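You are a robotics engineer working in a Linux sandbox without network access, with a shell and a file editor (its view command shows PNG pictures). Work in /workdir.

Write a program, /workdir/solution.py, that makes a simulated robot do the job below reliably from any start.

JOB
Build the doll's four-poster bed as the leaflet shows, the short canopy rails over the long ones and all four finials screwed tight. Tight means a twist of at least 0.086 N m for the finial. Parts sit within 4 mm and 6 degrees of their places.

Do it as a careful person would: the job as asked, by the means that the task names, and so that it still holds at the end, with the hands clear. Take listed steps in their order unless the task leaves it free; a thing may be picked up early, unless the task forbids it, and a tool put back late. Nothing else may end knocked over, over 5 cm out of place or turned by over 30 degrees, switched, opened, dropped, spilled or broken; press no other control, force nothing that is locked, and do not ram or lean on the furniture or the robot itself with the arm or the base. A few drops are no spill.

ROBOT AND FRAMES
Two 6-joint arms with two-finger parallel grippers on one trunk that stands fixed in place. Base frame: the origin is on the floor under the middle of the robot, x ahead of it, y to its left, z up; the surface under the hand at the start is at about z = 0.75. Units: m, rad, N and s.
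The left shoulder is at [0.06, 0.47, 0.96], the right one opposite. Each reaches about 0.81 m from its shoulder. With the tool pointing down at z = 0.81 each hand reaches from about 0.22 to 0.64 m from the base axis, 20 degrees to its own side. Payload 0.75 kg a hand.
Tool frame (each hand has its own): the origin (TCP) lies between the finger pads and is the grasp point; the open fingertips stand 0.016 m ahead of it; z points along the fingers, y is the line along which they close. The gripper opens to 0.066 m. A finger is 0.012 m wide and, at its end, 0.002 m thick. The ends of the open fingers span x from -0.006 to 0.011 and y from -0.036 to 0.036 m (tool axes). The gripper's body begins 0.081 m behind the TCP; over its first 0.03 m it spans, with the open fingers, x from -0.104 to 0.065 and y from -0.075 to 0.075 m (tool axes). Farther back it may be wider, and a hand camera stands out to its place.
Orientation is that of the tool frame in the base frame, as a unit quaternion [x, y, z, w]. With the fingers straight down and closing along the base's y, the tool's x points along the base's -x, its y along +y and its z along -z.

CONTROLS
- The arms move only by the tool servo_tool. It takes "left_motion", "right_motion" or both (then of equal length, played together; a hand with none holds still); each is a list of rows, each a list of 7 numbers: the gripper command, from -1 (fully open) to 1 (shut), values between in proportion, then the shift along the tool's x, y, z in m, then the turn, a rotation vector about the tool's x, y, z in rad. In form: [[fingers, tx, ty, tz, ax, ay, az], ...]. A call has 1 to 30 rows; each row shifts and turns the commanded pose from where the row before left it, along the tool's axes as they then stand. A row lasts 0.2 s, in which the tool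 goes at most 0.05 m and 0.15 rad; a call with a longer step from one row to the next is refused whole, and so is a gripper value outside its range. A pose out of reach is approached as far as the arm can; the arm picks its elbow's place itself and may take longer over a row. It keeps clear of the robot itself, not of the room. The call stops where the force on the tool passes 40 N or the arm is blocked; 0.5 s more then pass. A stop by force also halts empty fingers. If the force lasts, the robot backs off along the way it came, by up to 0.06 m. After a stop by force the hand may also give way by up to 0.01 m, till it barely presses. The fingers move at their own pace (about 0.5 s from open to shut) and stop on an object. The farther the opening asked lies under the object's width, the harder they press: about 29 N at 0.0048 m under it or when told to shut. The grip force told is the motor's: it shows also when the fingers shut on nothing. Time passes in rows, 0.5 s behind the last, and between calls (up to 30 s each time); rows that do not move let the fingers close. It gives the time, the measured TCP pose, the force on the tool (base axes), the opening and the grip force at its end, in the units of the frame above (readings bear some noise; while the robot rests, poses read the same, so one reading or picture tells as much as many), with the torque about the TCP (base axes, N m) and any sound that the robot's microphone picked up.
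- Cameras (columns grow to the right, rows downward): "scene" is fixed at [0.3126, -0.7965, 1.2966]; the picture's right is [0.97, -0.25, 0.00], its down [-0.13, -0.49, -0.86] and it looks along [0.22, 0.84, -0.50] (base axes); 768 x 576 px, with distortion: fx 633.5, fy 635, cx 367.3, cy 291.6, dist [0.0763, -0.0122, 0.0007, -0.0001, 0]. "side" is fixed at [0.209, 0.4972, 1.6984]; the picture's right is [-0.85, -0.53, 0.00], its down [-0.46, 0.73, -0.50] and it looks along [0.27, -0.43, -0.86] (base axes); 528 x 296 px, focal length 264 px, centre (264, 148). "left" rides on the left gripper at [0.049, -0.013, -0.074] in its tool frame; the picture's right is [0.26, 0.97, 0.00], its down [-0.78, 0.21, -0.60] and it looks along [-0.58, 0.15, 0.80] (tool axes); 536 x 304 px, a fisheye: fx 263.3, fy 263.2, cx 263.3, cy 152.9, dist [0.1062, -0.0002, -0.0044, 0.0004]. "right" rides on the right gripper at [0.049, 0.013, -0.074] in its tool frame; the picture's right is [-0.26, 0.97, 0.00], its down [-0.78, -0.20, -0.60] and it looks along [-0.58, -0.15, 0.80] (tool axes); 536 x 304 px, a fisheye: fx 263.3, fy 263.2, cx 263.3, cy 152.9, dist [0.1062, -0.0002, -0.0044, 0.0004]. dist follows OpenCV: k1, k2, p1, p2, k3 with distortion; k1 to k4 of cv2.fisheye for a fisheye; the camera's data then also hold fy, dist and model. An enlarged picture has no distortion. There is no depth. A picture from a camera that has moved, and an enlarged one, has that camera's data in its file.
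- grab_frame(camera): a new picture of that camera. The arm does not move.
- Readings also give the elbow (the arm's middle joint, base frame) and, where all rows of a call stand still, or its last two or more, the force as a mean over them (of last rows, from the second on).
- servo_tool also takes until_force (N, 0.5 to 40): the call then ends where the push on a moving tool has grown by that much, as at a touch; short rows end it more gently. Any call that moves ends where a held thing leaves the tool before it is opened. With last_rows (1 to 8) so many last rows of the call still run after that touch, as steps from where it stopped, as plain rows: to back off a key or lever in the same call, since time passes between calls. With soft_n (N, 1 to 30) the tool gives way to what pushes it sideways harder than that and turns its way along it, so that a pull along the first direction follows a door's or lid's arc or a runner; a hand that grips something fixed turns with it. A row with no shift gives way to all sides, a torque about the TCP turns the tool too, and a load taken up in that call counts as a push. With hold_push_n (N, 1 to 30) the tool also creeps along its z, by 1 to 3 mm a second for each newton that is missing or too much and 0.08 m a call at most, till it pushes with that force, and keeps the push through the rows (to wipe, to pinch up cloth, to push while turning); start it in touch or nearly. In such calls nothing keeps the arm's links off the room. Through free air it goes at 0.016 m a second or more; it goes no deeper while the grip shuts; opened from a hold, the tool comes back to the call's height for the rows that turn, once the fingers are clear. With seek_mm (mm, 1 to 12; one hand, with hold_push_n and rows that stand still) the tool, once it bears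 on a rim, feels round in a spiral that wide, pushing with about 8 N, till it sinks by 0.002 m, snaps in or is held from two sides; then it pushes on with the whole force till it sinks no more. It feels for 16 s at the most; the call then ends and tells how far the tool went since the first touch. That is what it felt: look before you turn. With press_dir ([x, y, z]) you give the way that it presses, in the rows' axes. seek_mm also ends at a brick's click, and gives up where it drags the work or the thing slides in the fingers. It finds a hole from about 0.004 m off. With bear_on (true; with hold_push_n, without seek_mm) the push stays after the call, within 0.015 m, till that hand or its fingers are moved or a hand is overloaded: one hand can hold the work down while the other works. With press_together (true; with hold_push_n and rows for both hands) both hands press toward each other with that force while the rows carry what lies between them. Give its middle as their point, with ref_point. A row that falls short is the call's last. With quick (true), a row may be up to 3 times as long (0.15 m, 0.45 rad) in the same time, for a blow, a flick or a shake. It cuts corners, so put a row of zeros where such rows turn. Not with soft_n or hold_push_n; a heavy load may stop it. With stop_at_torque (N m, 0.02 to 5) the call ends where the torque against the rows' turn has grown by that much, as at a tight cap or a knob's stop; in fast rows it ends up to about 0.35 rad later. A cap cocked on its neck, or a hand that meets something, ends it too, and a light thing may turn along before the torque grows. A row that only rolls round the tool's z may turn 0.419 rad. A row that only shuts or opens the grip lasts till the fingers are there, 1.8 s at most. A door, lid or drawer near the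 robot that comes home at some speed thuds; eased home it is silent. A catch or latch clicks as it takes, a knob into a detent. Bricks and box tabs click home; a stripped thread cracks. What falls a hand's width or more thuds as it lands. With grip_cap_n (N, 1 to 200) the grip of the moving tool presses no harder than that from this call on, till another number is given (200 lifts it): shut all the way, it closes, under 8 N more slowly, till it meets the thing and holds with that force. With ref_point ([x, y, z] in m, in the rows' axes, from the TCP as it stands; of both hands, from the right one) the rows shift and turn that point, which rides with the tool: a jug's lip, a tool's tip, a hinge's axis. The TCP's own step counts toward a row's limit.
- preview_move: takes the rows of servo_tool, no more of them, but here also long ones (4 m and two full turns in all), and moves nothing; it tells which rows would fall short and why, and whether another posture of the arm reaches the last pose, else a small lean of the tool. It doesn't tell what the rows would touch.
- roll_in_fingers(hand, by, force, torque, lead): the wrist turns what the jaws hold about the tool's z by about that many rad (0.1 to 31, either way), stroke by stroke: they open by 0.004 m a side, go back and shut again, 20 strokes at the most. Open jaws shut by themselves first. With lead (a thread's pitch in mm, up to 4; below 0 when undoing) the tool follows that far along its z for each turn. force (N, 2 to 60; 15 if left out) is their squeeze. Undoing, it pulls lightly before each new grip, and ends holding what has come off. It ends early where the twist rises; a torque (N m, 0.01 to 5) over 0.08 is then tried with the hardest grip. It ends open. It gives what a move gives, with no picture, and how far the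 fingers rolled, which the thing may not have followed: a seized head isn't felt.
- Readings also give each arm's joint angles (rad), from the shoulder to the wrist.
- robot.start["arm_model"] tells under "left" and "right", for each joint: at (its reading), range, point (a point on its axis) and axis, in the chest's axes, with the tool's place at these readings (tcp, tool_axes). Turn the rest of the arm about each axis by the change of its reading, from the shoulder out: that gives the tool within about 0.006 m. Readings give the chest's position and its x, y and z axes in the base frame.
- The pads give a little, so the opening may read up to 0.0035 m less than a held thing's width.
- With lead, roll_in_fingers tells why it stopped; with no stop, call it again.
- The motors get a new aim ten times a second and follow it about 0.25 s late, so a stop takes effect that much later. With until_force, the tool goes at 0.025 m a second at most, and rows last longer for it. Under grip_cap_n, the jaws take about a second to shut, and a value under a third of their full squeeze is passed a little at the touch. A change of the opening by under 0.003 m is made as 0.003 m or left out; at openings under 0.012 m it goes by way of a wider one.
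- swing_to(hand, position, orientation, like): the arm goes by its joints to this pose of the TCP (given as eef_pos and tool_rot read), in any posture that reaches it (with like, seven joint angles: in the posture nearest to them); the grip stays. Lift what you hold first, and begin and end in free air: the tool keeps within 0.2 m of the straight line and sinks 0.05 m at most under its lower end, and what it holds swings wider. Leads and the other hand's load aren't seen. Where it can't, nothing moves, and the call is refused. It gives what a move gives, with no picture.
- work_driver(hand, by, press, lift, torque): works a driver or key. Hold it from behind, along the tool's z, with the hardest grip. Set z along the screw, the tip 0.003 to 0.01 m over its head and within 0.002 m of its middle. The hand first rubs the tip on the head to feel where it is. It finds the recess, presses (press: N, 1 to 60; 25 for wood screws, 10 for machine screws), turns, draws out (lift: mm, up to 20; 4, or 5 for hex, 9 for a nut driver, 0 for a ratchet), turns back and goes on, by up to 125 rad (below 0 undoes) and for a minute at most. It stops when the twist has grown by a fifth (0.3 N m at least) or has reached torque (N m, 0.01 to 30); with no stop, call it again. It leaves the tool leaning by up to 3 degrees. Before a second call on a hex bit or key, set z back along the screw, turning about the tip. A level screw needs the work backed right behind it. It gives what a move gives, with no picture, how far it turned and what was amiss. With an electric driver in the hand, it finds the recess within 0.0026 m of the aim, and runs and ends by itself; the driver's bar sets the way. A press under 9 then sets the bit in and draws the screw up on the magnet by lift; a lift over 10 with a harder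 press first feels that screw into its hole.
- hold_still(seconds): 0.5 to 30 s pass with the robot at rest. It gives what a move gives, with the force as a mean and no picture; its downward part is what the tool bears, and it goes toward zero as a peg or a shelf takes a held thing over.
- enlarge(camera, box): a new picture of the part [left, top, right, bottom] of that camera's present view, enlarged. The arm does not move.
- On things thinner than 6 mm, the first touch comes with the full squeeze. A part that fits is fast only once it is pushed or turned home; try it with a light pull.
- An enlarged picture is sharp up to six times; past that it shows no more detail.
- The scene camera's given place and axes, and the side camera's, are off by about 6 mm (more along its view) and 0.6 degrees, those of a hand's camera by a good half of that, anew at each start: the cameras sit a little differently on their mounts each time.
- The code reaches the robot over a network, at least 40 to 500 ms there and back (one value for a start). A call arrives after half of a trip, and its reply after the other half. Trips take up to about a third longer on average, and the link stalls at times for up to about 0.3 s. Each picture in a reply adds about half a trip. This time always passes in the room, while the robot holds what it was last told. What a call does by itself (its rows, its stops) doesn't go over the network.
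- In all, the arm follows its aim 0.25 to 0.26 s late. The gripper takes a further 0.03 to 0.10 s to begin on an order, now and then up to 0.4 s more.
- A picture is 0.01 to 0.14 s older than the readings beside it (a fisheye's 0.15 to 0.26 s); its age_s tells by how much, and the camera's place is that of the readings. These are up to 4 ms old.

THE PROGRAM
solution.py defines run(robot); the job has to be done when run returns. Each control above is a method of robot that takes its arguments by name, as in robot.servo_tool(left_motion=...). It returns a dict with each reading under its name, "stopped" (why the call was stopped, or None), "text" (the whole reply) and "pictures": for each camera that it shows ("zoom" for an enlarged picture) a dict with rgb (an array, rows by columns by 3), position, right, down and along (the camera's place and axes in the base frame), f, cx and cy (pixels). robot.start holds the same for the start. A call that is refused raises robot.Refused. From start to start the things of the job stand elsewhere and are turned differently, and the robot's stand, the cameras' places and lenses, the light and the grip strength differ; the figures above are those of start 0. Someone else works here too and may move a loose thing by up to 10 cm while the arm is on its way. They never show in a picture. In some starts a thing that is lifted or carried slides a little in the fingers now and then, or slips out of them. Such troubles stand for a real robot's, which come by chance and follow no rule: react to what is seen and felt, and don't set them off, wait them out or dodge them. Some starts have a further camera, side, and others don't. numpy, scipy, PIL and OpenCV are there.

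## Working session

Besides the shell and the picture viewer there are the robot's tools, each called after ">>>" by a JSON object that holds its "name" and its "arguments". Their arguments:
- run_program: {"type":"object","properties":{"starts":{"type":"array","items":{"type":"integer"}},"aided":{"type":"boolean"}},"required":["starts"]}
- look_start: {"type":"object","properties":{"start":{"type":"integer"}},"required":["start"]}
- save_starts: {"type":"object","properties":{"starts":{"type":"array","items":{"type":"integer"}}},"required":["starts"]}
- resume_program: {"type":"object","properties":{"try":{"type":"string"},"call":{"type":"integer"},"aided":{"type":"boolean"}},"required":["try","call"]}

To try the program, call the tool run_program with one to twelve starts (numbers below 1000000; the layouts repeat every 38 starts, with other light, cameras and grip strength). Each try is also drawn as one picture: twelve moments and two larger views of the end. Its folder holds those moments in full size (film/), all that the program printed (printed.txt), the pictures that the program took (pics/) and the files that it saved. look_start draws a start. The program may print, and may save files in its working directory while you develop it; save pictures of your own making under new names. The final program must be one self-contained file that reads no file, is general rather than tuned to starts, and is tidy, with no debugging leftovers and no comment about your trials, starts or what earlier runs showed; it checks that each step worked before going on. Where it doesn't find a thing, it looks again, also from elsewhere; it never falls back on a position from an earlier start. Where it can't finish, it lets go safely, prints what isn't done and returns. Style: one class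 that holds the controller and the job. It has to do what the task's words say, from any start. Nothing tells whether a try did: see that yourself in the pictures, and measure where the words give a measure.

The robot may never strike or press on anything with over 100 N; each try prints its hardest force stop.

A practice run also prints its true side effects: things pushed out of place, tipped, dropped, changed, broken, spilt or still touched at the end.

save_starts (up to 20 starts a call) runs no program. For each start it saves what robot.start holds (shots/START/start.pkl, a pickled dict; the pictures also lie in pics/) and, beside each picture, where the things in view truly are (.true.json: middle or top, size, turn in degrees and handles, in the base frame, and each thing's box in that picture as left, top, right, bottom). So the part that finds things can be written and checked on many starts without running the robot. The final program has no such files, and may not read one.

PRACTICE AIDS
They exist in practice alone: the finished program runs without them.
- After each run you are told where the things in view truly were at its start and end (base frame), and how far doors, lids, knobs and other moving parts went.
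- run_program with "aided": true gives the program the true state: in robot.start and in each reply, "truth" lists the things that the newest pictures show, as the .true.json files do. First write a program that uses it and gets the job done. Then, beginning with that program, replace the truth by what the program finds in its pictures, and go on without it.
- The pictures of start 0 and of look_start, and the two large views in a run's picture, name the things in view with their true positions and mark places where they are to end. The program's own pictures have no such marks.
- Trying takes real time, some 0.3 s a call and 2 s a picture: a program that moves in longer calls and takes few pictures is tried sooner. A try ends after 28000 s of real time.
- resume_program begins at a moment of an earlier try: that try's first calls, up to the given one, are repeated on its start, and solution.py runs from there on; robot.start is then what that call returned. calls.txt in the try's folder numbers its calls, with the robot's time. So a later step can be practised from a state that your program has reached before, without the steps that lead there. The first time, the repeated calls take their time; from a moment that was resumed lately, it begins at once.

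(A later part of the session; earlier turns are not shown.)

```bash
cd /workdir && wc -l src/*.py dev/*.py tools/* 2>/dev/null | tail -60 && cat src/10_geom.py src/15_arm.py
```

```text
   250 src/10_geom.py
    99 src/15_arm.py
   128 src/20_models.py
   127 src/25_pictures.py
   149 src/30_belief.py
   199 src/40_seeing.py
   143 src/50_moving.py
   107 src/60_survey.py
   119 src/70_planning.py
   109 src/75_handling.py
    95 src/76_fitting.py
    42 src/77_screwing.py
    17 src/80_job.py
     4 src/90_run.py
    15 dev/fin1.py
    45 dev/fin2.py
    13 dev/fin3.py
    96 dev/harness.py
    11 dev/job.py
     5 dev/survey.py
   133 tools/ba.py
    10 tools/band.py
     1 tools/bashow.sh
    39 tools/dims.py
    60 tools/dry.py
    15 tools/ed.py
    81 tools/fit0.py
    39 tools/kin.py
    16 tools/lay.py
  1680 tools/lib.py
     6 tools/mk.sh
    18 tools/mont.py
    16 tools/mot.py
    23 tools/off.py
     4 tools/ov.sh
    21 tools/plot.py
     4 tools/step.sh
     7 tools/summ.py
  3946 total
import itertools
from types import SimpleNamespace as Record

import cv2
import numpy as np
from scipy.linalg import block_diag
from scipy.spatial import ConvexHull
from scipy.spatial.transform import Rotation

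MM = 0.001
EX, EY, EZ = np.eye(3)


# ---------------------------------------------------------------- rigid motions

def unit(v):
    return v / np.maximum(np.linalg.norm(v, axis=-1, keepdims=True), 1e-12)


def rot(vector):
    """Rotation matrix of a rotation vector."""
    return cv2.Rodrigues(np.asarray(vector, float))[0]


def rotvec(R):
    """Rotation vector of a rotation matrix or pose."""
    v = np.array([R[2, 1] - R[1, 2], R[0, 2] - R[2, 0], R[1, 0] - R[0, 1]]) / 2
    sin, cos = np.linalg.norm(v), (R[0, 0] + R[1, 1] + R[2, 2] - 1) / 2
    if cos < -0.99:
        return cv2.Rodrigues(np.ascontiguousarray(R[:3, :3]))[0].ravel()
    return v if sin < 1e-9 else v * np.arctan2(sin, cos) / sin


def pose(R=None, p=(0, 0, 0)):
    T = np.eye(4)
    T[:3, 3] = p
    if R is not None:
        T[:3, :3] = R
    return T


def shift(x, y, z):
    return pose(None, (x, y, z))


def turn(axis, angle):
    """Pose of a turn about an axis; many angles give many poses."""
    K = pose(skew(axis)) - np.diag([0, 0, 0, 1])
    angle = np.asarray(angle)[..., None, None]
    return np.eye(4) + np.sin(angle) * K + (1 - np.cos(angle)) * (K @ K)


def inv(T):
    result = np.zeros_like(T)
    result[..., :3, :3] = np.swapaxes(T[..., :3, :3], -1, -2)
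    result[..., :3, 3:] = -result[..., :3, :3] @ T[..., :3, 3:]
    result[..., 3, 3] = 1
    return result


def apply(T, points):
    return np.asarray(points) @ np.swapaxes(T[..., :3, :3], -1, -2) + (T[:3, 3] if T.ndim == 2 else T[..., None, :3, 3])


def skew(v):
    return np.array([[0, -v[2], v[1]], [v[2], 0, -v[0]], [-v[1], v[0], 0]])


def nudge(step):
    """Pose of a small shift and turn."""
    return pose(rot(step[3:]), step[:3])


def twist(T):
    """The shift and turn that make up a pose."""
    return np.r_[T[:3, 3], rotvec(T)]


def adjoint(T):
    """Carries a small shift and turn from the axes of T into the axes that T is given in."""
    R = T[:3, :3]
    return np.block([[R, skew(T[:3, 3]) @ R], [np.zeros((3, 3)), R]])


# ---------------------------------------------------------------- shapes (built in mm)

def solid(corners, material):
    """A convex piece, as its corners and its bounding planes."""
    corners = np.asarray(corners, float) * MM
    planes = np.unique(ConvexHull(corners).equations.round(7), axis=0)
    return Record(corners=corners, planes=planes, material=material)


def edge(a, b, normal_a, normal_b):
    """Samples of a sharp edge: point, tangent and the normals of its two faces."""
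    a, b = np.asarray(a, float), np.asarray(b, float)
    count = max(1, int(np.linalg.norm(b - a) / 1.2))
    points = a + np.outer((np.arange(count) + 0.5) / count, b - a)
    return np.c_[points * MM, np.tile(np.r_[unit(b - a), normal_a, normal_b], (count, 1))]


def box(centre, size):
    return np.array([np.subtract(centre, np.divide(size, 2)), np.add(centre, np.divide(size, 2))])


def slab(x, y, length, width, bottom, top):
    return box((x, y, (bottom + top) / 2), (length, width, top - bottom))


def carve(block, cut):
    """The boxes that remain of a box when another is cut out of it."""
    if np.any(np.minimum(block[1], cut[1]) <= np.maximum(block[0], cut[0])):
        return [block]
    rest, block = [], block.copy()
    for axis, side in itertools.product((2, 0, 1), (0, 1)):
        if block[0, axis] < cut[side, axis] < block[1, axis]:
            rest.append(block.copy())
            rest[-1][1 - side, axis] = block[side, axis] = cut[side, axis]
    return rest


def blocks(material, boxes, cuts=()):
    """A piece made of upright boxes, less the boxes cut out of them."""
    for cut in cuts:
        boxes = [rest for block in boxes for rest in carve(block, cut)]
    bounds = np.array(boxes)
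    edges = []
    for axis in range(3):
        u, v = np.eye(3)[(axis + 1) % 3], np.eye(3)[(axis + 2) % 3]
        w, stops = np.eye(3)[axis], np.unique(bounds[:, :, axis].round(5))
        lines = {(round(b[i] @ u, 5), round(b[j] @ v, 5)) for b in boxes for i in (0, 1) for j in (0, 1)}
        quarters = np.array([(1, 1), (1, -1), (-1, 1), (-1, -1)])
        for a, b in sorted(lines):
            foot = a * u + b * v
            probes = foot + np.outer((stops[1:] + stops[:-1]) / 2, w)[:, None] + 0.001 * quarters @ [u, v]
            probes = probes[:, :, None]
            filled = ((probes > bounds[:, 0]) & (probes < bounds[:, 1])).all(-1).any(-1)
            for pattern, run in itertools.groupby(range(len(filled)), lambda k: tuple(filled[k])):
                if sum(pattern) == 1:
                    run, (su, sv) = list(run), -quarters[np.argmax(pattern)]
                    edges.append(edge(foot + stops[run[0]] * w, foot + stops[run[-1] + 1] * w, su * u, sv * v))
    solids = [solid(list(itertools.product(*block.T)), material) for block in boxes]
    return Record(solids=solids, edges=edges, flanks=[])


def plate(material, contour, thickness, pieces=(slice(None),)):
    """A board: its contour runs anticlockwise in y and z and falls into convex pieces; its thickness lies along x."""
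    ring, half = np.array([(0, y, z) for y, z in contour], float), EX * thickness / 2
    normals = unit(np.cross(np.roll(ring, -1, 0) - ring, EX))
    edges = [edge(a + side * half, b + side * half, normal, side * EX)
             for a, b, normal in zip(ring, np.roll(ring, -1, 0), normals) for side in (1, -1)]
    edges += [edge(a - half, a + half, before, after)
              for a, before, after in zip(ring, np.roll(normals, 1, 0), normals)
              if before @ after < 0.8 and np.cross(before, after)[0] > 0]
    return Record(solids=[solid(np.r_[ring[k] + half, ring[k] - half], material) for k in pieces], edges=edges, flanks=[])


def circle(x, z, radius, normal_a, normal_b):
    """Samples of a round edge about an upright axis; its normals are given as (outward, upward)."""
    angle = np.linspace(0, 2 * np.pi, max(24, int(5 * radius)), endpoint=False)
    out = np.c_[np.cos(angle), np.sin(angle), 0 * angle]
    return np.c_[(out * radius + (x, 0, z)) * MM, np.cross(EZ, out),
                 out * normal_a[0] + EZ * normal_a[1], out * normal_b[0] + EZ * normal_b[1]]


def turned(material, profile, rims=()):
    """A piece turned about z from (height, radius) pairs; rims are the pairs that show as edges."""
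    profile = np.array(profile, float)
    angle = np.linspace(0, 2 * np.pi, 12, endpoint=False)
    out = np.c_[np.cos(angle), np.sin(angle), 0 * angle]
    solids, flanks, normals = [], [], [(0, -1)]
    for (z0, r0), (z1, r1) in zip(profile, profile[1:]):
        solids.append(solid(np.r_[out * r0 + EZ * z0, out * r1 + EZ * z1], material))
        count = max(1, int((z1 - z0) / 1.2))
        part = (np.arange(count) + 0.5) / count
        slope = (r1 - r0) / (z1 - z0)
        flanks.append(np.c_[(z0 + part * (z1 - z0)) * MM, (r0 + part * (r1 - r0)) * MM, np.full(count, slope)])
        normals.append(unit(np.array([1, -slope])))
    normals.append((0, 1))
    edges = [circle(0, *profile[k], normals[:-1][k], normals[1:][k]) for k in rims]
    return Record(solids=solids, edges=edges, flanks=flanks)


def shape(*pieces, marks=(), rounding=0.0):
    """Joins pieces, and further edges, into the model of one thing."""
    solids = [s for piece in pieces for s in piece.solids]
    edges = [e for piece in pieces for e in piece.edges] + list(marks)
    flanks = [f for piece in pieces for f in piece.flanks]
    lines = np.repeat(np.arange(len(edges) + 2 * len(flanks)), [len(e) for e in edges + flanks + flanks])
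    edges, flanks = np.vstack(edges), np.vstack(flanks + [np.zeros((0, 3))])
    corners = np.vstack([s.corners for s in solids])
    return Record(
        bounds=np.array([corners.min(0), corners.max(0)]), middle=(corners.min(0) + corners.max(0)) / 2,
        planes=np.vstack([s.planes for s in solids]).astype(np.float32),
        firsts=np.cumsum([0] + [len(s.planes) for s in solids[:-1]]),
        materials=np.array([s.material for s in solids]), boxes=np.array([len(s.planes) == 6 for s in solids]),
        balls=np.r_[edges[::6, :4] * (1, 1, 1, 0), np.pad(flanks[::4, :2], ((0, 0), (2, 0)))],
        corners=corners, edges=edges, flanks=flanks, lines=lines, rounding=rounding * MM)


def outline(model, eye):
    """Points, tangents and line numbers of the edges and silhouettes that face an eye (model's axes)."""
    point, tangent, normal_a, normal_b = np.hsplit(model.edges, 4)
    sight, outward = unit(eye - point), normal_a + normal_b
    facing = np.array([(sight * normal_a).sum(1), (sight * normal_b).sum(1)])
    sideways = unit(np.cross(sight, tangent))
    sideways *= np.sign((sideways * outward).sum(1, keepdims=True))
    seen_at = np.where(facing.min(0)[:, None] > 0, unit(outward), sideways)
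    flatness = (normal_a * normal_b).sum(1)
    points, tangents = [point + (np.abs(flatness[:, None]) < 0.1) * model.rounding * (seen_at - outward)], [tangent]
    keep = [np.where((flatness > 0.7) & (flatness < 0.999), facing.prod(0) < 0, facing.max(0) > 0.05)]
    z, radius, slope = model.flanks.T
    cos = (radius + slope * (eye[2] - z)) / max(np.hypot(eye[0], eye[1]), 1e-9)
    for side in (1, -1):
        angle = np.arctan2(eye[1], eye[0]) + side * np.arccos(np.clip(cos, -1, 1))
        out = np.c_[np.cos(angle), np.sin(angle), 0 * angle]
        points.append(out * radius[:, None] + np.outer(z, EZ))
        tangents.append(unit(out * slope[:, None] + EZ))
        keep.append(np.abs(cos) < 0.98)
    keep = np.concatenate(keep)
    return np.vstack(points)[keep], np.vstack(tangents)[keep], model.lines[keep]


def trace(model, eye, rays):
    """How far along each ray (in its own lengths) the model is first hit, and the material there."""
    depth, material = np.full(len(rays), np.inf), np.zeros(len(rays), int)
    steps = (model.bounds[:, None] - eye) / np.where(rays == 0, 1e-12, rays)
    near = np.flatnonzero(np.maximum(steps.min(0).max(1), 0) < steps.max(0).min(1))
    if len(near):
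        normals = model.planes[:, :3]
        rate = normals @ rays[near].T.astype(np.float32) + np.float32(1e-12)
        at = -(normals @ eye + model.planes[:, 3]).astype(np.float32)[:, None] / rate
        enter = np.maximum.reduceat(np.where(rate < 0, at, 0), model.firsts)
        leave = np.minimum.reduceat(np.where(rate > 0, at, 1e9), model.firsts)
        enter[enter >= leave] = np.inf
        depth[near], material[near] = enter.min(0), model.materials[enter.argmin(0)]
    return depth, material


def distance(model, points, within=0.06):
    """About how far points lie outside the model (below zero inside it)."""
    result = np.linalg.norm(np.maximum(0, np.maximum(model.bounds[0] - points, points - model.bounds[1])), axis=1)
    near = np.flatnonzero(result < within)
    if len(near):
        height = model.planes[:, :3] @ points[near].T.astype(np.float32) + model.planes[:, 3:]
        beyond = np.maximum.reduceat(height, model.firsts)
        diagonal = np.sqrt(np.add.reduceat(np.maximum(height, 0) ** 2, model.firsts))
        exact = np.where(model.boxes[:, None] & (beyond > 0), diagonal, beyond).min(0)
        result[near] = np.where(result[near] > 0, np.maximum(exact, result[near]), exact)
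    return result


# ---------------------------------------------------------------- the arms

SHOULDER = np.array([0.06, 0.47, 0.96])
ELBOW_OFFSET, LINK, HAND = 0.05955, 0.3, 0.1997
UPPER_ARM = np.hypot(ELBOW_OFFSET, LINK)
JOINTS = [(EZ, pose()), (EY, pose()), (EY, shift(ELBOW_OFFSET, 0, LINK) @ turn(EY, -np.pi / 2)),
          (EX, shift(LINK, 0, 0)), (EY, pose()), (EX, pose())]
FLANGE = shift(HAND, 0, 0) @ turn(EY, np.pi / 2)
JOINT_RANGE = np.array([(-2.0, -1.7, 0.36, -2.95, 0.2, -2.95), (2.0, 1.17, 2.5, 2.95, 2.1, 2.95)])
JOINT_STIFFNESS = np.array([43, 265, 227, 78, 37, 10.4])
ARM_MASSES, LINK_WEIGHT = ((1, (0.02, 0, 0.2)), (2, (0.17, 0, 0)), (6, (0, 0, -0.115))), 7.5
RESTING_LEAD = np.array([0, -7, -9, 0, -3, 0]) / 1000
READING_NOISE = np.array([0.1, 0.1, 0.1, 1, 1, 1]) / 1000
WIDEST = 0.066
CAMERA_MOUNTS = {'left': nudge(np.array([48.75, -12.75, -74.54, -543.8, -418.4, 1264.5]) / 1000),
                 'right': nudge(np.array([47.8, 13.36, -73.84, -447.9, -582.5, 1759.1]) / 1000)}


def links(q):
    """Poses of the six links and of the tool, from the shoulder, for one set of joint angles or many."""
    poses = [pose()]
    for k, (axis, offset) in enumerate(JOINTS):
        poses.append(poses[-1] @ offset @ turn(axis, q[..., k]))
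    return poses[1:] + [poses[-1] @ FLANGE]


def screws(q):
    """The shift and turn of the tool, in its own axes, that each joint makes."""
    *poses, tool = links(q)
    return np.array([adjoint(inv(tool) @ T)[:, 3:] @ axis for T, (axis, _) in zip(poses, JOINTS)]).T


def joint_angles(tool):
    """Joint angles for poses of the tool from the shoulder, with the elbow up; stretched where out of reach."""
    wrist = tool @ inv(FLANGE)
    x, y, z = np.moveaxis(wrist[..., :3, 3], -1, 0)
    waist, rise, span = np.arctan2(y, x), np.arctan2(z, np.hypot(x, y)), np.sqrt(x * x + y * y + z * z)
    above = np.arccos(np.clip((UPPER_ARM ** 2 + span ** 2 - LINK ** 2) / (2 * UPPER_ARM * span), -1, 1))
    below = np.arccos(np.clip((LINK ** 2 + span ** 2 - UPPER_ARM ** 2) / (2 * LINK * span), -1, 1))
    shoulder, pitch = np.pi / 2 - rise - above - np.arctan2(ELBOW_OFFSET, LINK), below - rise
    M = turn(EY, -pitch) @ turn(EZ, -waist) @ wrist
    return np.stack([waist, shoulder, pitch - shoulder + np.pi / 2, np.arctan2(M[..., 1, 0], -M[..., 2, 0]),
                     np.arccos(np.clip(M[..., 0, 0], -1, 1)), np.arctan2(M[..., 0, 1], M[..., 0, 2])], -1)


def dead_band(q):
    """How far each joint's command must lead it, downward and upward, against its load and its friction."""
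    poses, torques = links(q), np.zeros(6)
    for link, centre in ARM_MASSES:
        for k in range(min(link, 5) + 1):
            lever = apply(poses[link], centre) - poses[k][:3, 3]
            torques[k] -= LINK_WEIGHT * np.cross(poses[k][:3, :3] @ JOINTS[k][0], lever)[2]
    sag = torques * (0, -2.9, -1.48, -8.42, -4.37, 0)
    friction = (2.44, 8.57, 6.71, 2.26, 3.77, 2.82) + np.abs(torques) * (0, 1.55, 0, 0, 0, 0)
    return np.array([sag - friction, sag + friction]) / 1000


def rods(*segments):
    """Balls (x, y, z, radius) strung between pairs of balls that are given in mm."""
    balls = []
    for a, b in np.array(segments, float):
        part, length = 0, max(np.linalg.norm(b[:3] - a[:3]), 1e-6)
        while part < 1 - 0.3 * b[3] / length:
            balls.append(a + (b - a) * part)
            part += 1.1 * balls[-1][3] / length
        balls.append(b)
    return np.array(balls) * MM


FINGER = rods([(0.5, 1.8, 14.7, 2), (-24, 10, -50, 10.5)], [(7, 1.8, 14.7, 2), (14, 6.5, -24, 7)],
              [(20, 8.5, -36, 9), (18, 11, -54, 12)], [(3, 4.5, -4, 5), (-2, 13, -52, 13.5)],
              [(-9, 12, -70, 16), (9, 12, -70, 16)])
PALM = rods([(-15, -60, -97, 21), (-15, 60, -97, 21)], [(7, -60, -97, 21), (7, 60, -97, 21)],
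            [(-99, -10, -110, 16), (-45, -10, -127, 16)], [(-99, 10, -110, 16), (-45, 10, -127, 16)],
            [(-5, 0, -135, 37), (-5, 0, -200, 37)])
HAND_CAMERA = rods([(50, -13, -84, 17), (30, -13, -98, 13)])
ARM_BALLS = {1: rods([(0, 0, 225, 45), (0, 0, 300, 45)]), 2: rods([(0, 0, 0, 50), (270, 0, 0, 36)])}


def hand_balls(side, opening):
    """Balls that fill a hand, in its tool's axes; side is 1 for the left hand and -1 for the right."""
    shut = np.r_[FINGER, FINGER * (1, -1, 1, 1), PALM, HAND_CAMERA * (1, side, 1, 1)]
    slide = np.zeros_like(shut)
    slide[:2 * len(FINGER), 1] = np.repeat([0.5, -0.5], len(FINGER))
    return shut + np.multiply.outer(opening, slide)


def moved(T, balls):
    centres = apply(T, balls[..., :3])
    return np.concatenate([centres, np.broadcast_to(balls[..., 3:], centres.shape[:-1] + (1,))], -1)


def gap_between(balls, others):
    """The least gap between each of many sets of balls and one further set."""
    a, b = balls[..., :3], others[:, :3]
    squares = (a * a).sum(-1)[..., None] + (b * b).sum(-1) - 2 * a @ b.T
    return ((np.sqrt(np.abs(squares)) - others[:, 3]).min(-1) - balls[..., 3]).min(-1)
```

```bash
cd /workdir && cat src/20_models.py src/25_pictures.py
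```

```text
# ---------------------------------------------------------------- the kit (sizes in mm)

TABLE = 0.75
OTHER, RED, PALE, GREY, BRASS = range(5)
CORNERS = list(itertools.product((-135, 135), (80, -80)))
POCKETS = (-87, -29, 29, 87)
STUD = np.array([0, 0, 189 * MM])  # the top of a post


def spins(count):
    return turn(EZ, np.linspace(0, 2 * np.pi, count, endpoint=False))


def holds(width, points, depths, tilts, cost, faces=(pose(),)):
    """Ways to grip a part across the y of some faces, at points (x, z) that lie a depth beyond the TCP."""
    return [Record(tool=shift(x * MM, y * MM, z * MM) @ face @ turn(EY, np.pi - np.radians(tilt)) @ flip
                   @ shift(-3 * MM, 0, -depth * MM), width=width * MM, cost=cost(x + y, z, depth, tilt))
            for (x, y, z), depth, tilt, face, flip in itertools.product(points, depths, tilts, faces, spins(2))]


def kind(name, model, grips=(), alike=2, entry=0, ends=((0, 0, 0),), rests=(pose(),)):
    """A sort of thing: its shape, grips, symmetry, how deep its ends enter their seat and how it can lie."""
    grips = [g for g in grips if min(
        (distance(model, b[:, :3]) - b[:, 3]).min()
        for b in (moved(g.tool, hand_balls(side, g.width + 16 * MM)) for side in (1, -1))) > 5 * MM]
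    return Record(name=name, model=model, alike=spins(alike), entry=entry * MM, ends=np.array(ends) * MM,
                  grips=np.array([g.tool for g in grips]), widths=np.array([g.width for g in grips]),
                  costs=np.array([g.cost for g in grips]),
                  rests=[shift(0, 0, -apply(T, model.corners)[:, 2].min()) @ shift(*-apply(T, model.middle)[:2], 0) @ T
                         for T in rests])


def strip(name, length, width, height, stations, entry, holes=()):
    """A slat or a canopy rail."""
    rims = [circle(x, z, 3.45, (0, up), (0, up)) for x in holes for z, up in ((height, 1), (0, -1))]
    model = shape(blocks(RED if holes else PALE, [slab(0, 0, length, width, 0, height)]), marks=rims, rounding=0.8)
    points = [(x, 0, height / 2) for x in stations]
    by_edges = holds(width, points, (7, 17.5 - height / 2), range(-60, 61, 10),
                     lambda x, z, depth, tilt: (x / 100) ** 2 + (tilt / 60) ** 2 + depth / 3)
    by_faces = holds(height, points, (6,), range(-45, 46, 15),
                     lambda x, z, depth, tilt: 4 + (x / 100) ** 2, turn(EX, (np.pi / 2, -np.pi / 2)))
    return kind(name, model, by_edges + by_faces, entry=entry, ends=np.outer(holes or (-76, 76), EX),
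                rests=turn(EX, (0, np.pi / 2)))


def board(name, height):
    """A headboard or footboard."""
    def arch(y):
        return height - 89.4 + np.sqrt(89.4 ** 2 - y ** 2)
    tongue = [(-40, 13), (-40, 0), (40, 0), (40, 13)]
    panel = [(62, 13)] + [(y, arch(y)) for y in np.linspace(62, -62, 15)] + [(-62, 13)]
    model = shape(plate(RED, tongue + panel, 8, (slice(4), slice(4, None))), rounding=0.8)
    points = [(0, y, arch(y) - 18) for y in (-44, -22, 0, 22, 44)]
    grips = holds(8, points, (0,), range(-90, 91, 15),
                  lambda x, z, depth, tilt: (x / 30) ** 2 + (tilt / 60) ** 2, [turn(EZ, np.pi / 2)])
    return kind(name, model, grips, entry=13, ends=np.outer((-40, 40), EY), rests=turn(EY, (0, np.pi / 2)))


def post():
    profile = [(42, 7), (47, 10), (52, 7), (59, 9), (67, 9.9), (149, 6.9), (154, 9), (165, 9)]
    model = shape(blocks(RED, [slab(0, 0, 10.8, 10.8, 0, 17), slab(0, 0, 19.8, 19.8, 17, 42)]), turned(RED, profile, [-1]),
                  turned(BRASS, [(165, 2.9), (188, 2.9), (189, 2)], [-1]), rounding=0.8)
    grips = [g for z in (72, 100, 128, 158) for g in holds(
        2 * np.interp(z, *np.transpose(profile)), [(0, 0, z)], (0,), (0, 20, 35, 50, 65, 80, 95, 115),
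        lambda x, z, depth, tilt: z / 60 + (tilt / 70) ** 2, spins(16))]
    return kind('post', model, grips, alike=4, entry=17, rests=turn(EY, (0, np.pi / 2)))


def finial():
    profile = [(0, 7.5), (3.5, 10.5), (12, 10.5), (17.5, 9.4), (22.5, 5.5), (26, 1.3)]
    model = shape(turned(BRASS, profile, range(5)), marks=[circle(0, 26, 1.3, (0, 1), (0, 1))])
    grips = holds(21, [(0, 0, 9.5)], (5, 10), (0, 15, 25, 35, 45, 55, 65, 78, 90, 110),
                  lambda x, z, depth, tilt: (tilt / 50) ** 2 + depth / 10, spins(24))
    return kind('finial', model, grips, alike=24, entry=2.3, rests=turn(EY, (0, np.radians(95))))


def frame():
    beams = [slab(x, y, 26, 26, 24, 60) for x, y in CORNERS]
    beams += [slab(0, y, 250, 16, 28, 56) for y in (-80, 80)] + [slab(x, 0, 20, 140, 28, 56) for x in (-135, 135)]
    cuts = [slab(x, y, 11.4, 11.4, 42, 70) for x, y in CORNERS]
    cuts += [slab(x, 0, 8.4, 80.4, 42, 70) for x in (-135, 135)] + [slab(x, 0, 27, 164.2, 50, 70) for x in POCKETS]
    feet = Record(solids=blocks(RED, [slab(x, y, 16, 16, 0, 24) for x, y in CORNERS]).solids, edges=[], flanks=[])
    return kind('frame', shape(blocks(RED, beams, cuts), feet, rounding=0.5))


def tray(name, base, fittings, contents):
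    """A tray of the kit with the parts that come on it, as (kind, x, y, z); only its upper edges show well."""
    pieces = [blocks(GREY, [base]), blocks(PALE, fittings)]
    for piece in pieces:
        piece.edges = [e for e in piece.edges if e[0, 8] + e[0, 11] > 0]
    result = kind(name, shape(*pieces, rounding=1), alike=1)
    result.contents = [(sort, shift(x * MM, y * MM, z * MM)) for sort, x, y, z in contents]
    return result


FRAME, POST, FINIAL = frame(), post(), finial()
HEADBOARD, FOOTBOARD = board('headboard', 105), board('footboard', 68)
SLAT = strip('slat', 163, 26, 10, (-66, -50, -30, 0, 30, 50, 66), 6)
LONG_RAIL = strip('long rail', 298, 18, 8, range(-105, 106, 35), 24, (-135, 135))
SHORT_RAIL = strip('short rail', 188, 18, 8, (-72, -50, -25, 0, 25, 50, 72), 16, (-80, 80))
TRAYS = [
    tray('rail tray', slab(0, 0, 322, 84, 0, 8), [slab(x, 0, 10, 76, 8, 16) for x in (-90, 90)],
         [(LONG_RAIL, 0, y, 16) for y in (-26, 26)]),
    tray('slat tray', slab(0, 0, 210, 330, 0, 8), [slab(x, 0, 10, 316, 8, 16) for x in (-50, 50)],
         [(SLAT, 0, y, 16) for y in (-142, -84, -26, 32)] + [(SHORT_RAIL, 0, y, 16) for y in (88, 142)]),
    tray('post tray', slab(0, 4.5, 230, 301, 0, 8), [slab(0, 0, 170, 132, 8, 22), slab(0, 135, 210, 34, 8, 26)],
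         [(HEADBOARD, -45, 0, 9), (FOOTBOARD, 45, 0, 9)] + [(POST, x, 135, 9) for x in (-84, -28, 28, 84)])]
ROBOT_STAND = kind('stand', shape(blocks(OTHER, [slab(-100, 0, 580, 1400, 0, 835)]
                                         + [slab(20, y, 290, 220, 835, 990) for y in (-470, 470)])))
LEAFLET = kind('leaflet', shape(plate(OTHER, [(140, 0), (340, 0), (295, 280), (280, 280)], 500)))

# The leaflet's steps, as (kind, seat). The frame's x points to the foot end, its y away from the robot.
STEPS = [(sort, shift(x * MM, y * MM, z * MM) @ turn(EZ, np.radians(yaw))) for sort, x, y, z, yaw in (
    [(SLAT, x, 0, 50, 90) for x in POCKETS]
    + [(HEADBOARD, -135, 0, 43, 0), (FOOTBOARD, 135, 0, 43, 0)]
    + [(POST, x, y, 43, 0) for x, y in CORNERS]
    + [(LONG_RAIL, 0, y, 208, 0) for y in (80, -80)]
    + [(SHORT_RAIL, x, 0, 216, 90) for x in (-135, 135)]
    + [(FINIAL, x, y, 229.7, 0) for x, y in CORNERS])]

BACK = shift(0, 0, -0.045)  # where the tool waits before it closes in on a part
HOVER = 0.015  # how far a carried part stays over its seat
CANOPY = 0.224  # the height of the short rails' tops, where the finials end up
PITCH = 0.001
SQUEEZE = 10  # N; the pads slip on a tight finial before its thread suffers
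PLAY = 0.012  # how much wider than a part the fingers open


# ---------------------------------------------------------------- pictures

TONE_AXES = np.array([(1, -1, 0), (0, 0.6, -0.6), (0.1, 0.1, 0.1)], np.float32)
COLOURS = np.array([(205, 182, 152), (130, 80, 60), (240, 212, 155), (122, 132, 132), (160, 125, 50)])
TONES = np.log(COLOURS + 12) @ TONE_AXES.T
CREDIBLE, SURE = 0.5, 0.6


def fisheye(lens, rays):
    """Pixels of a fisheye picture that rays (x/z, y/z) fall on."""
    radius = np.linalg.norm(rays, axis=1, keepdims=True) + 1e-9
    angle = np.arctan(radius)
    bent = angle * np.polyval([*lens['dist'][::-1], 1], angle ** 2)
    return rays / radius * bent * lens['f'] + (lens['cx'], lens['cy'])


def project(view, points):
    return points[..., :2] / np.maximum(points[..., 2:], MM) * view.f + view.centre


def sight_rays(view, pixels):
    return np.c_[(pixels - view.centre) / view.f, np.ones(len(pixels))]


def ball_depths(view, balls):
    """How far off the nearest ball (camera's axes) is, at every fourth pixel."""
    rows, columns = np.mgrid[1.5:view.size[1]:4, 1.5:view.size[0]:4]
    rays = unit(sight_rays(view, np.c_[columns.ravel(), rows.ravel()])).astype(np.float32)
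    reach = np.linalg.norm(balls[:, :3], axis=1)
    depth = np.full(len(rays), 9, np.float32)
    for k in np.argsort(-reach):
        if balls[k, 2] > balls[k, 3]:
            depth[rays @ balls[k, :3].astype(np.float32) > np.sqrt(reach[k] ** 2 - balls[k, 3] ** 2)] = reach[k]
    return cv2.erode(depth.reshape(rows.shape), np.ones((3, 3)))


def slopes(view, level):
    """The change of tone across and down a picture that is halved in size so many times."""
    if level not in view.slopes:
        tones = view.tones
        for _ in range(level):
            tones = cv2.pyrDown(tones)
        both = np.dstack([cv2.Sobel(tones, -1, 1, 0, scale=0.35), cv2.Sobel(tones, -1, 0, 1, scale=0.35)])
        fingers = (view.arm_depth < 0.11).astype(np.float32)
        both[cv2.resize(fingers, tones.shape[1::-1], interpolation=cv2.INTER_AREA) > 0.1] = 0
        both[[0, -1]] = both[:, [0, -1]] = 0
        view.slopes[level] = both
    return view.slopes[level]


def evidence(view, marks, pixels, level):
    """How well the picture bears out each of many placings (pixels) of a set of edge marks."""
    field = slopes(view, level)
    height, width, _ = field.shape
    at = np.clip(np.rint(pixels / 2 ** level), 0, (width - 1, height - 1)).astype(np.int32)
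    found = field.reshape(-1, 6).take((at[..., 1] * width + at[..., 0]).T, axis=0)
    expected = marks.contrast / ((marks.contrast ** 2).sum(1, keepdims=True) + 1e-9)
    across, along = (np.kron(way[:, :, None], np.eye(3)) for way in (marks.normal, marks.tangent))
    change = found @ np.dstack([across, along, across @ expected[:, :, None]]).astype(np.float32)
    energy = change[..., :6] ** 2 @ np.repeat(np.eye(2, dtype=np.float32), 3, 0)
    edged = (energy[..., 0] - energy[..., 1]) / (energy[..., 0] + energy[..., 1] + 0.003)
    return (0.5 * edged + np.clip(change[..., 6], -0.4, 0.7)).mean(0)


def coarse_step(view, marks, doubt, random):
    """The likeliest shift and turn of a thing within its doubt, by a search that narrows step by step."""
    root = np.linalg.cholesky(doubt + 1e-14 * np.eye(6))
    _, reach, ways = np.linalg.svd((marks.flow @ root).reshape(-1, 6) / np.sqrt(len(marks.flow)), full_matrices=False)
    root, best, scale = root @ ways.T, np.zeros((1, 6)), 1.4 * reach[0]
    flow = (marks.flow @ root).reshape(-1, 6)
    while scale > 0.7:
        sizes = np.minimum(1.4 if len(best) == 1 else 0.7, scale / reach) * (reach > 0.2 * scale)
        count = 800 if len(best) == 1 else 360
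        tries = np.r_[best, np.resize(best, (count, 6)) + random.standard_normal((count, 6)) * sizes]
        level = int(np.clip(np.log2(scale / 1.1), 0, 4))
        score = evidence(view, marks, marks.pixel + (tries @ flow.T).reshape(len(tries), -1, 2), level)
        best = tries[np.argsort(0.004 * (tries ** 2).sum(1) - score)[:8]]
        scale *= 0.4 if count == 800 else 0.7
    return root @ best[0]


def edge_peaks(view, marks, span=7):
    """Offsets along each mark's normal and the strength of the edges that lie there."""
    offsets = np.arange(-span - 2, span + 3)
    line = marks.pixel[:, None] + marks.normal[:, None] * offsets[:, None]
    colours = np.mean([cv2.remap(view.image, (line + side * marks.tangent[:, None]).astype(np.float32), None,
                                 cv2.INTER_LINEAR, borderMode=cv2.BORDER_REPLICATE) for side in (-2, 0, 2)], 0)
    change = np.linalg.norm(colours[:, 2:] - colours[:, :-2], axis=2)
    before, here, after = change[:, :-2], change[:, 1:-1], change[:, 2:]
    between = np.clip(0.5 * (before - after) / np.minimum(before - 2 * here + after, -1e-6), -1, 1)
    return offsets[2:-2] + between, here * ((here >= before) & (here > after) & (here > 5))


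def fine_step(view, marks, doubt, start, slack):
    """Fits marks, which lie at a first step from a thing's believed pose, to the nearest edges."""
    offsets, strength = edge_peaks(view, marks)
    each = np.arange(len(offsets))
    rates = np.c_[np.einsum('ij,ijk->ik', marks.normal, marks.flow), marks.outward * marks.scale]
    tolerance = np.hypot(0.7, 0.3 * MM * marks.scale)
    _, line, counts = np.unique(marks.line, return_inverse=True, return_counts=True)
    trust = 1 / (0.4 ** 2 + counts[line] * (0.15 ** 2 + (0.12 * MM * marks.scale) ** 2))
    prior = np.linalg.inv(block_diag(doubt + 1e-14 * np.eye(6), (0.25 * MM) ** 2))
    step = start = np.r_[start, 0]
    for width in np.geomspace(slack, 1, 8):
        expected = rates @ (step - start)
        near = np.exp(-0.5 * ((offsets - expected[:, None]) / (width * tolerance[:, None])) ** 2)
        chosen = (np.sqrt(strength) * near).argmax(1)
        miss = np.where(strength[each, chosen] > 0, (offsets[each, chosen] - expected) / tolerance, 99)
        weight = trust * np.minimum(1, strength[each, chosen] / 20) / (1 + (miss / (0.9 * width)) ** 2) ** 2
        information = (rates.T * weight) @ rates
        pull = (rates.T * weight) @ (offsets[each, chosen] + rates @ start)
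        step = np.linalg.solve(information + prior, pull)
    swell = information[:6, 6] / (information[6, 6] + prior[6, 6])
    matched = (np.abs(miss) < 1) * np.sqrt(strength[each, chosen] / np.maximum(strength.max(1), 12))
    return Record(step=step[:6], information=information[:6, :6] - np.outer(swell, information[6, :6]),
                  pull=pull[:6] - swell * pull[6], surprise=np.sqrt(step @ prior @ step), marks=marks, matched=matched,
                  quality=np.average(matched, weights=0.4 + marks.contrast.any(1)))


def subset(marks, chosen):
    return Record(**{name: values[chosen] for name, values in vars(marks).items()})


def thinned(marks, count):
    return subset(marks, np.unique(np.linspace(0, len(marks.pixel) - 1, count).astype(int)))
```

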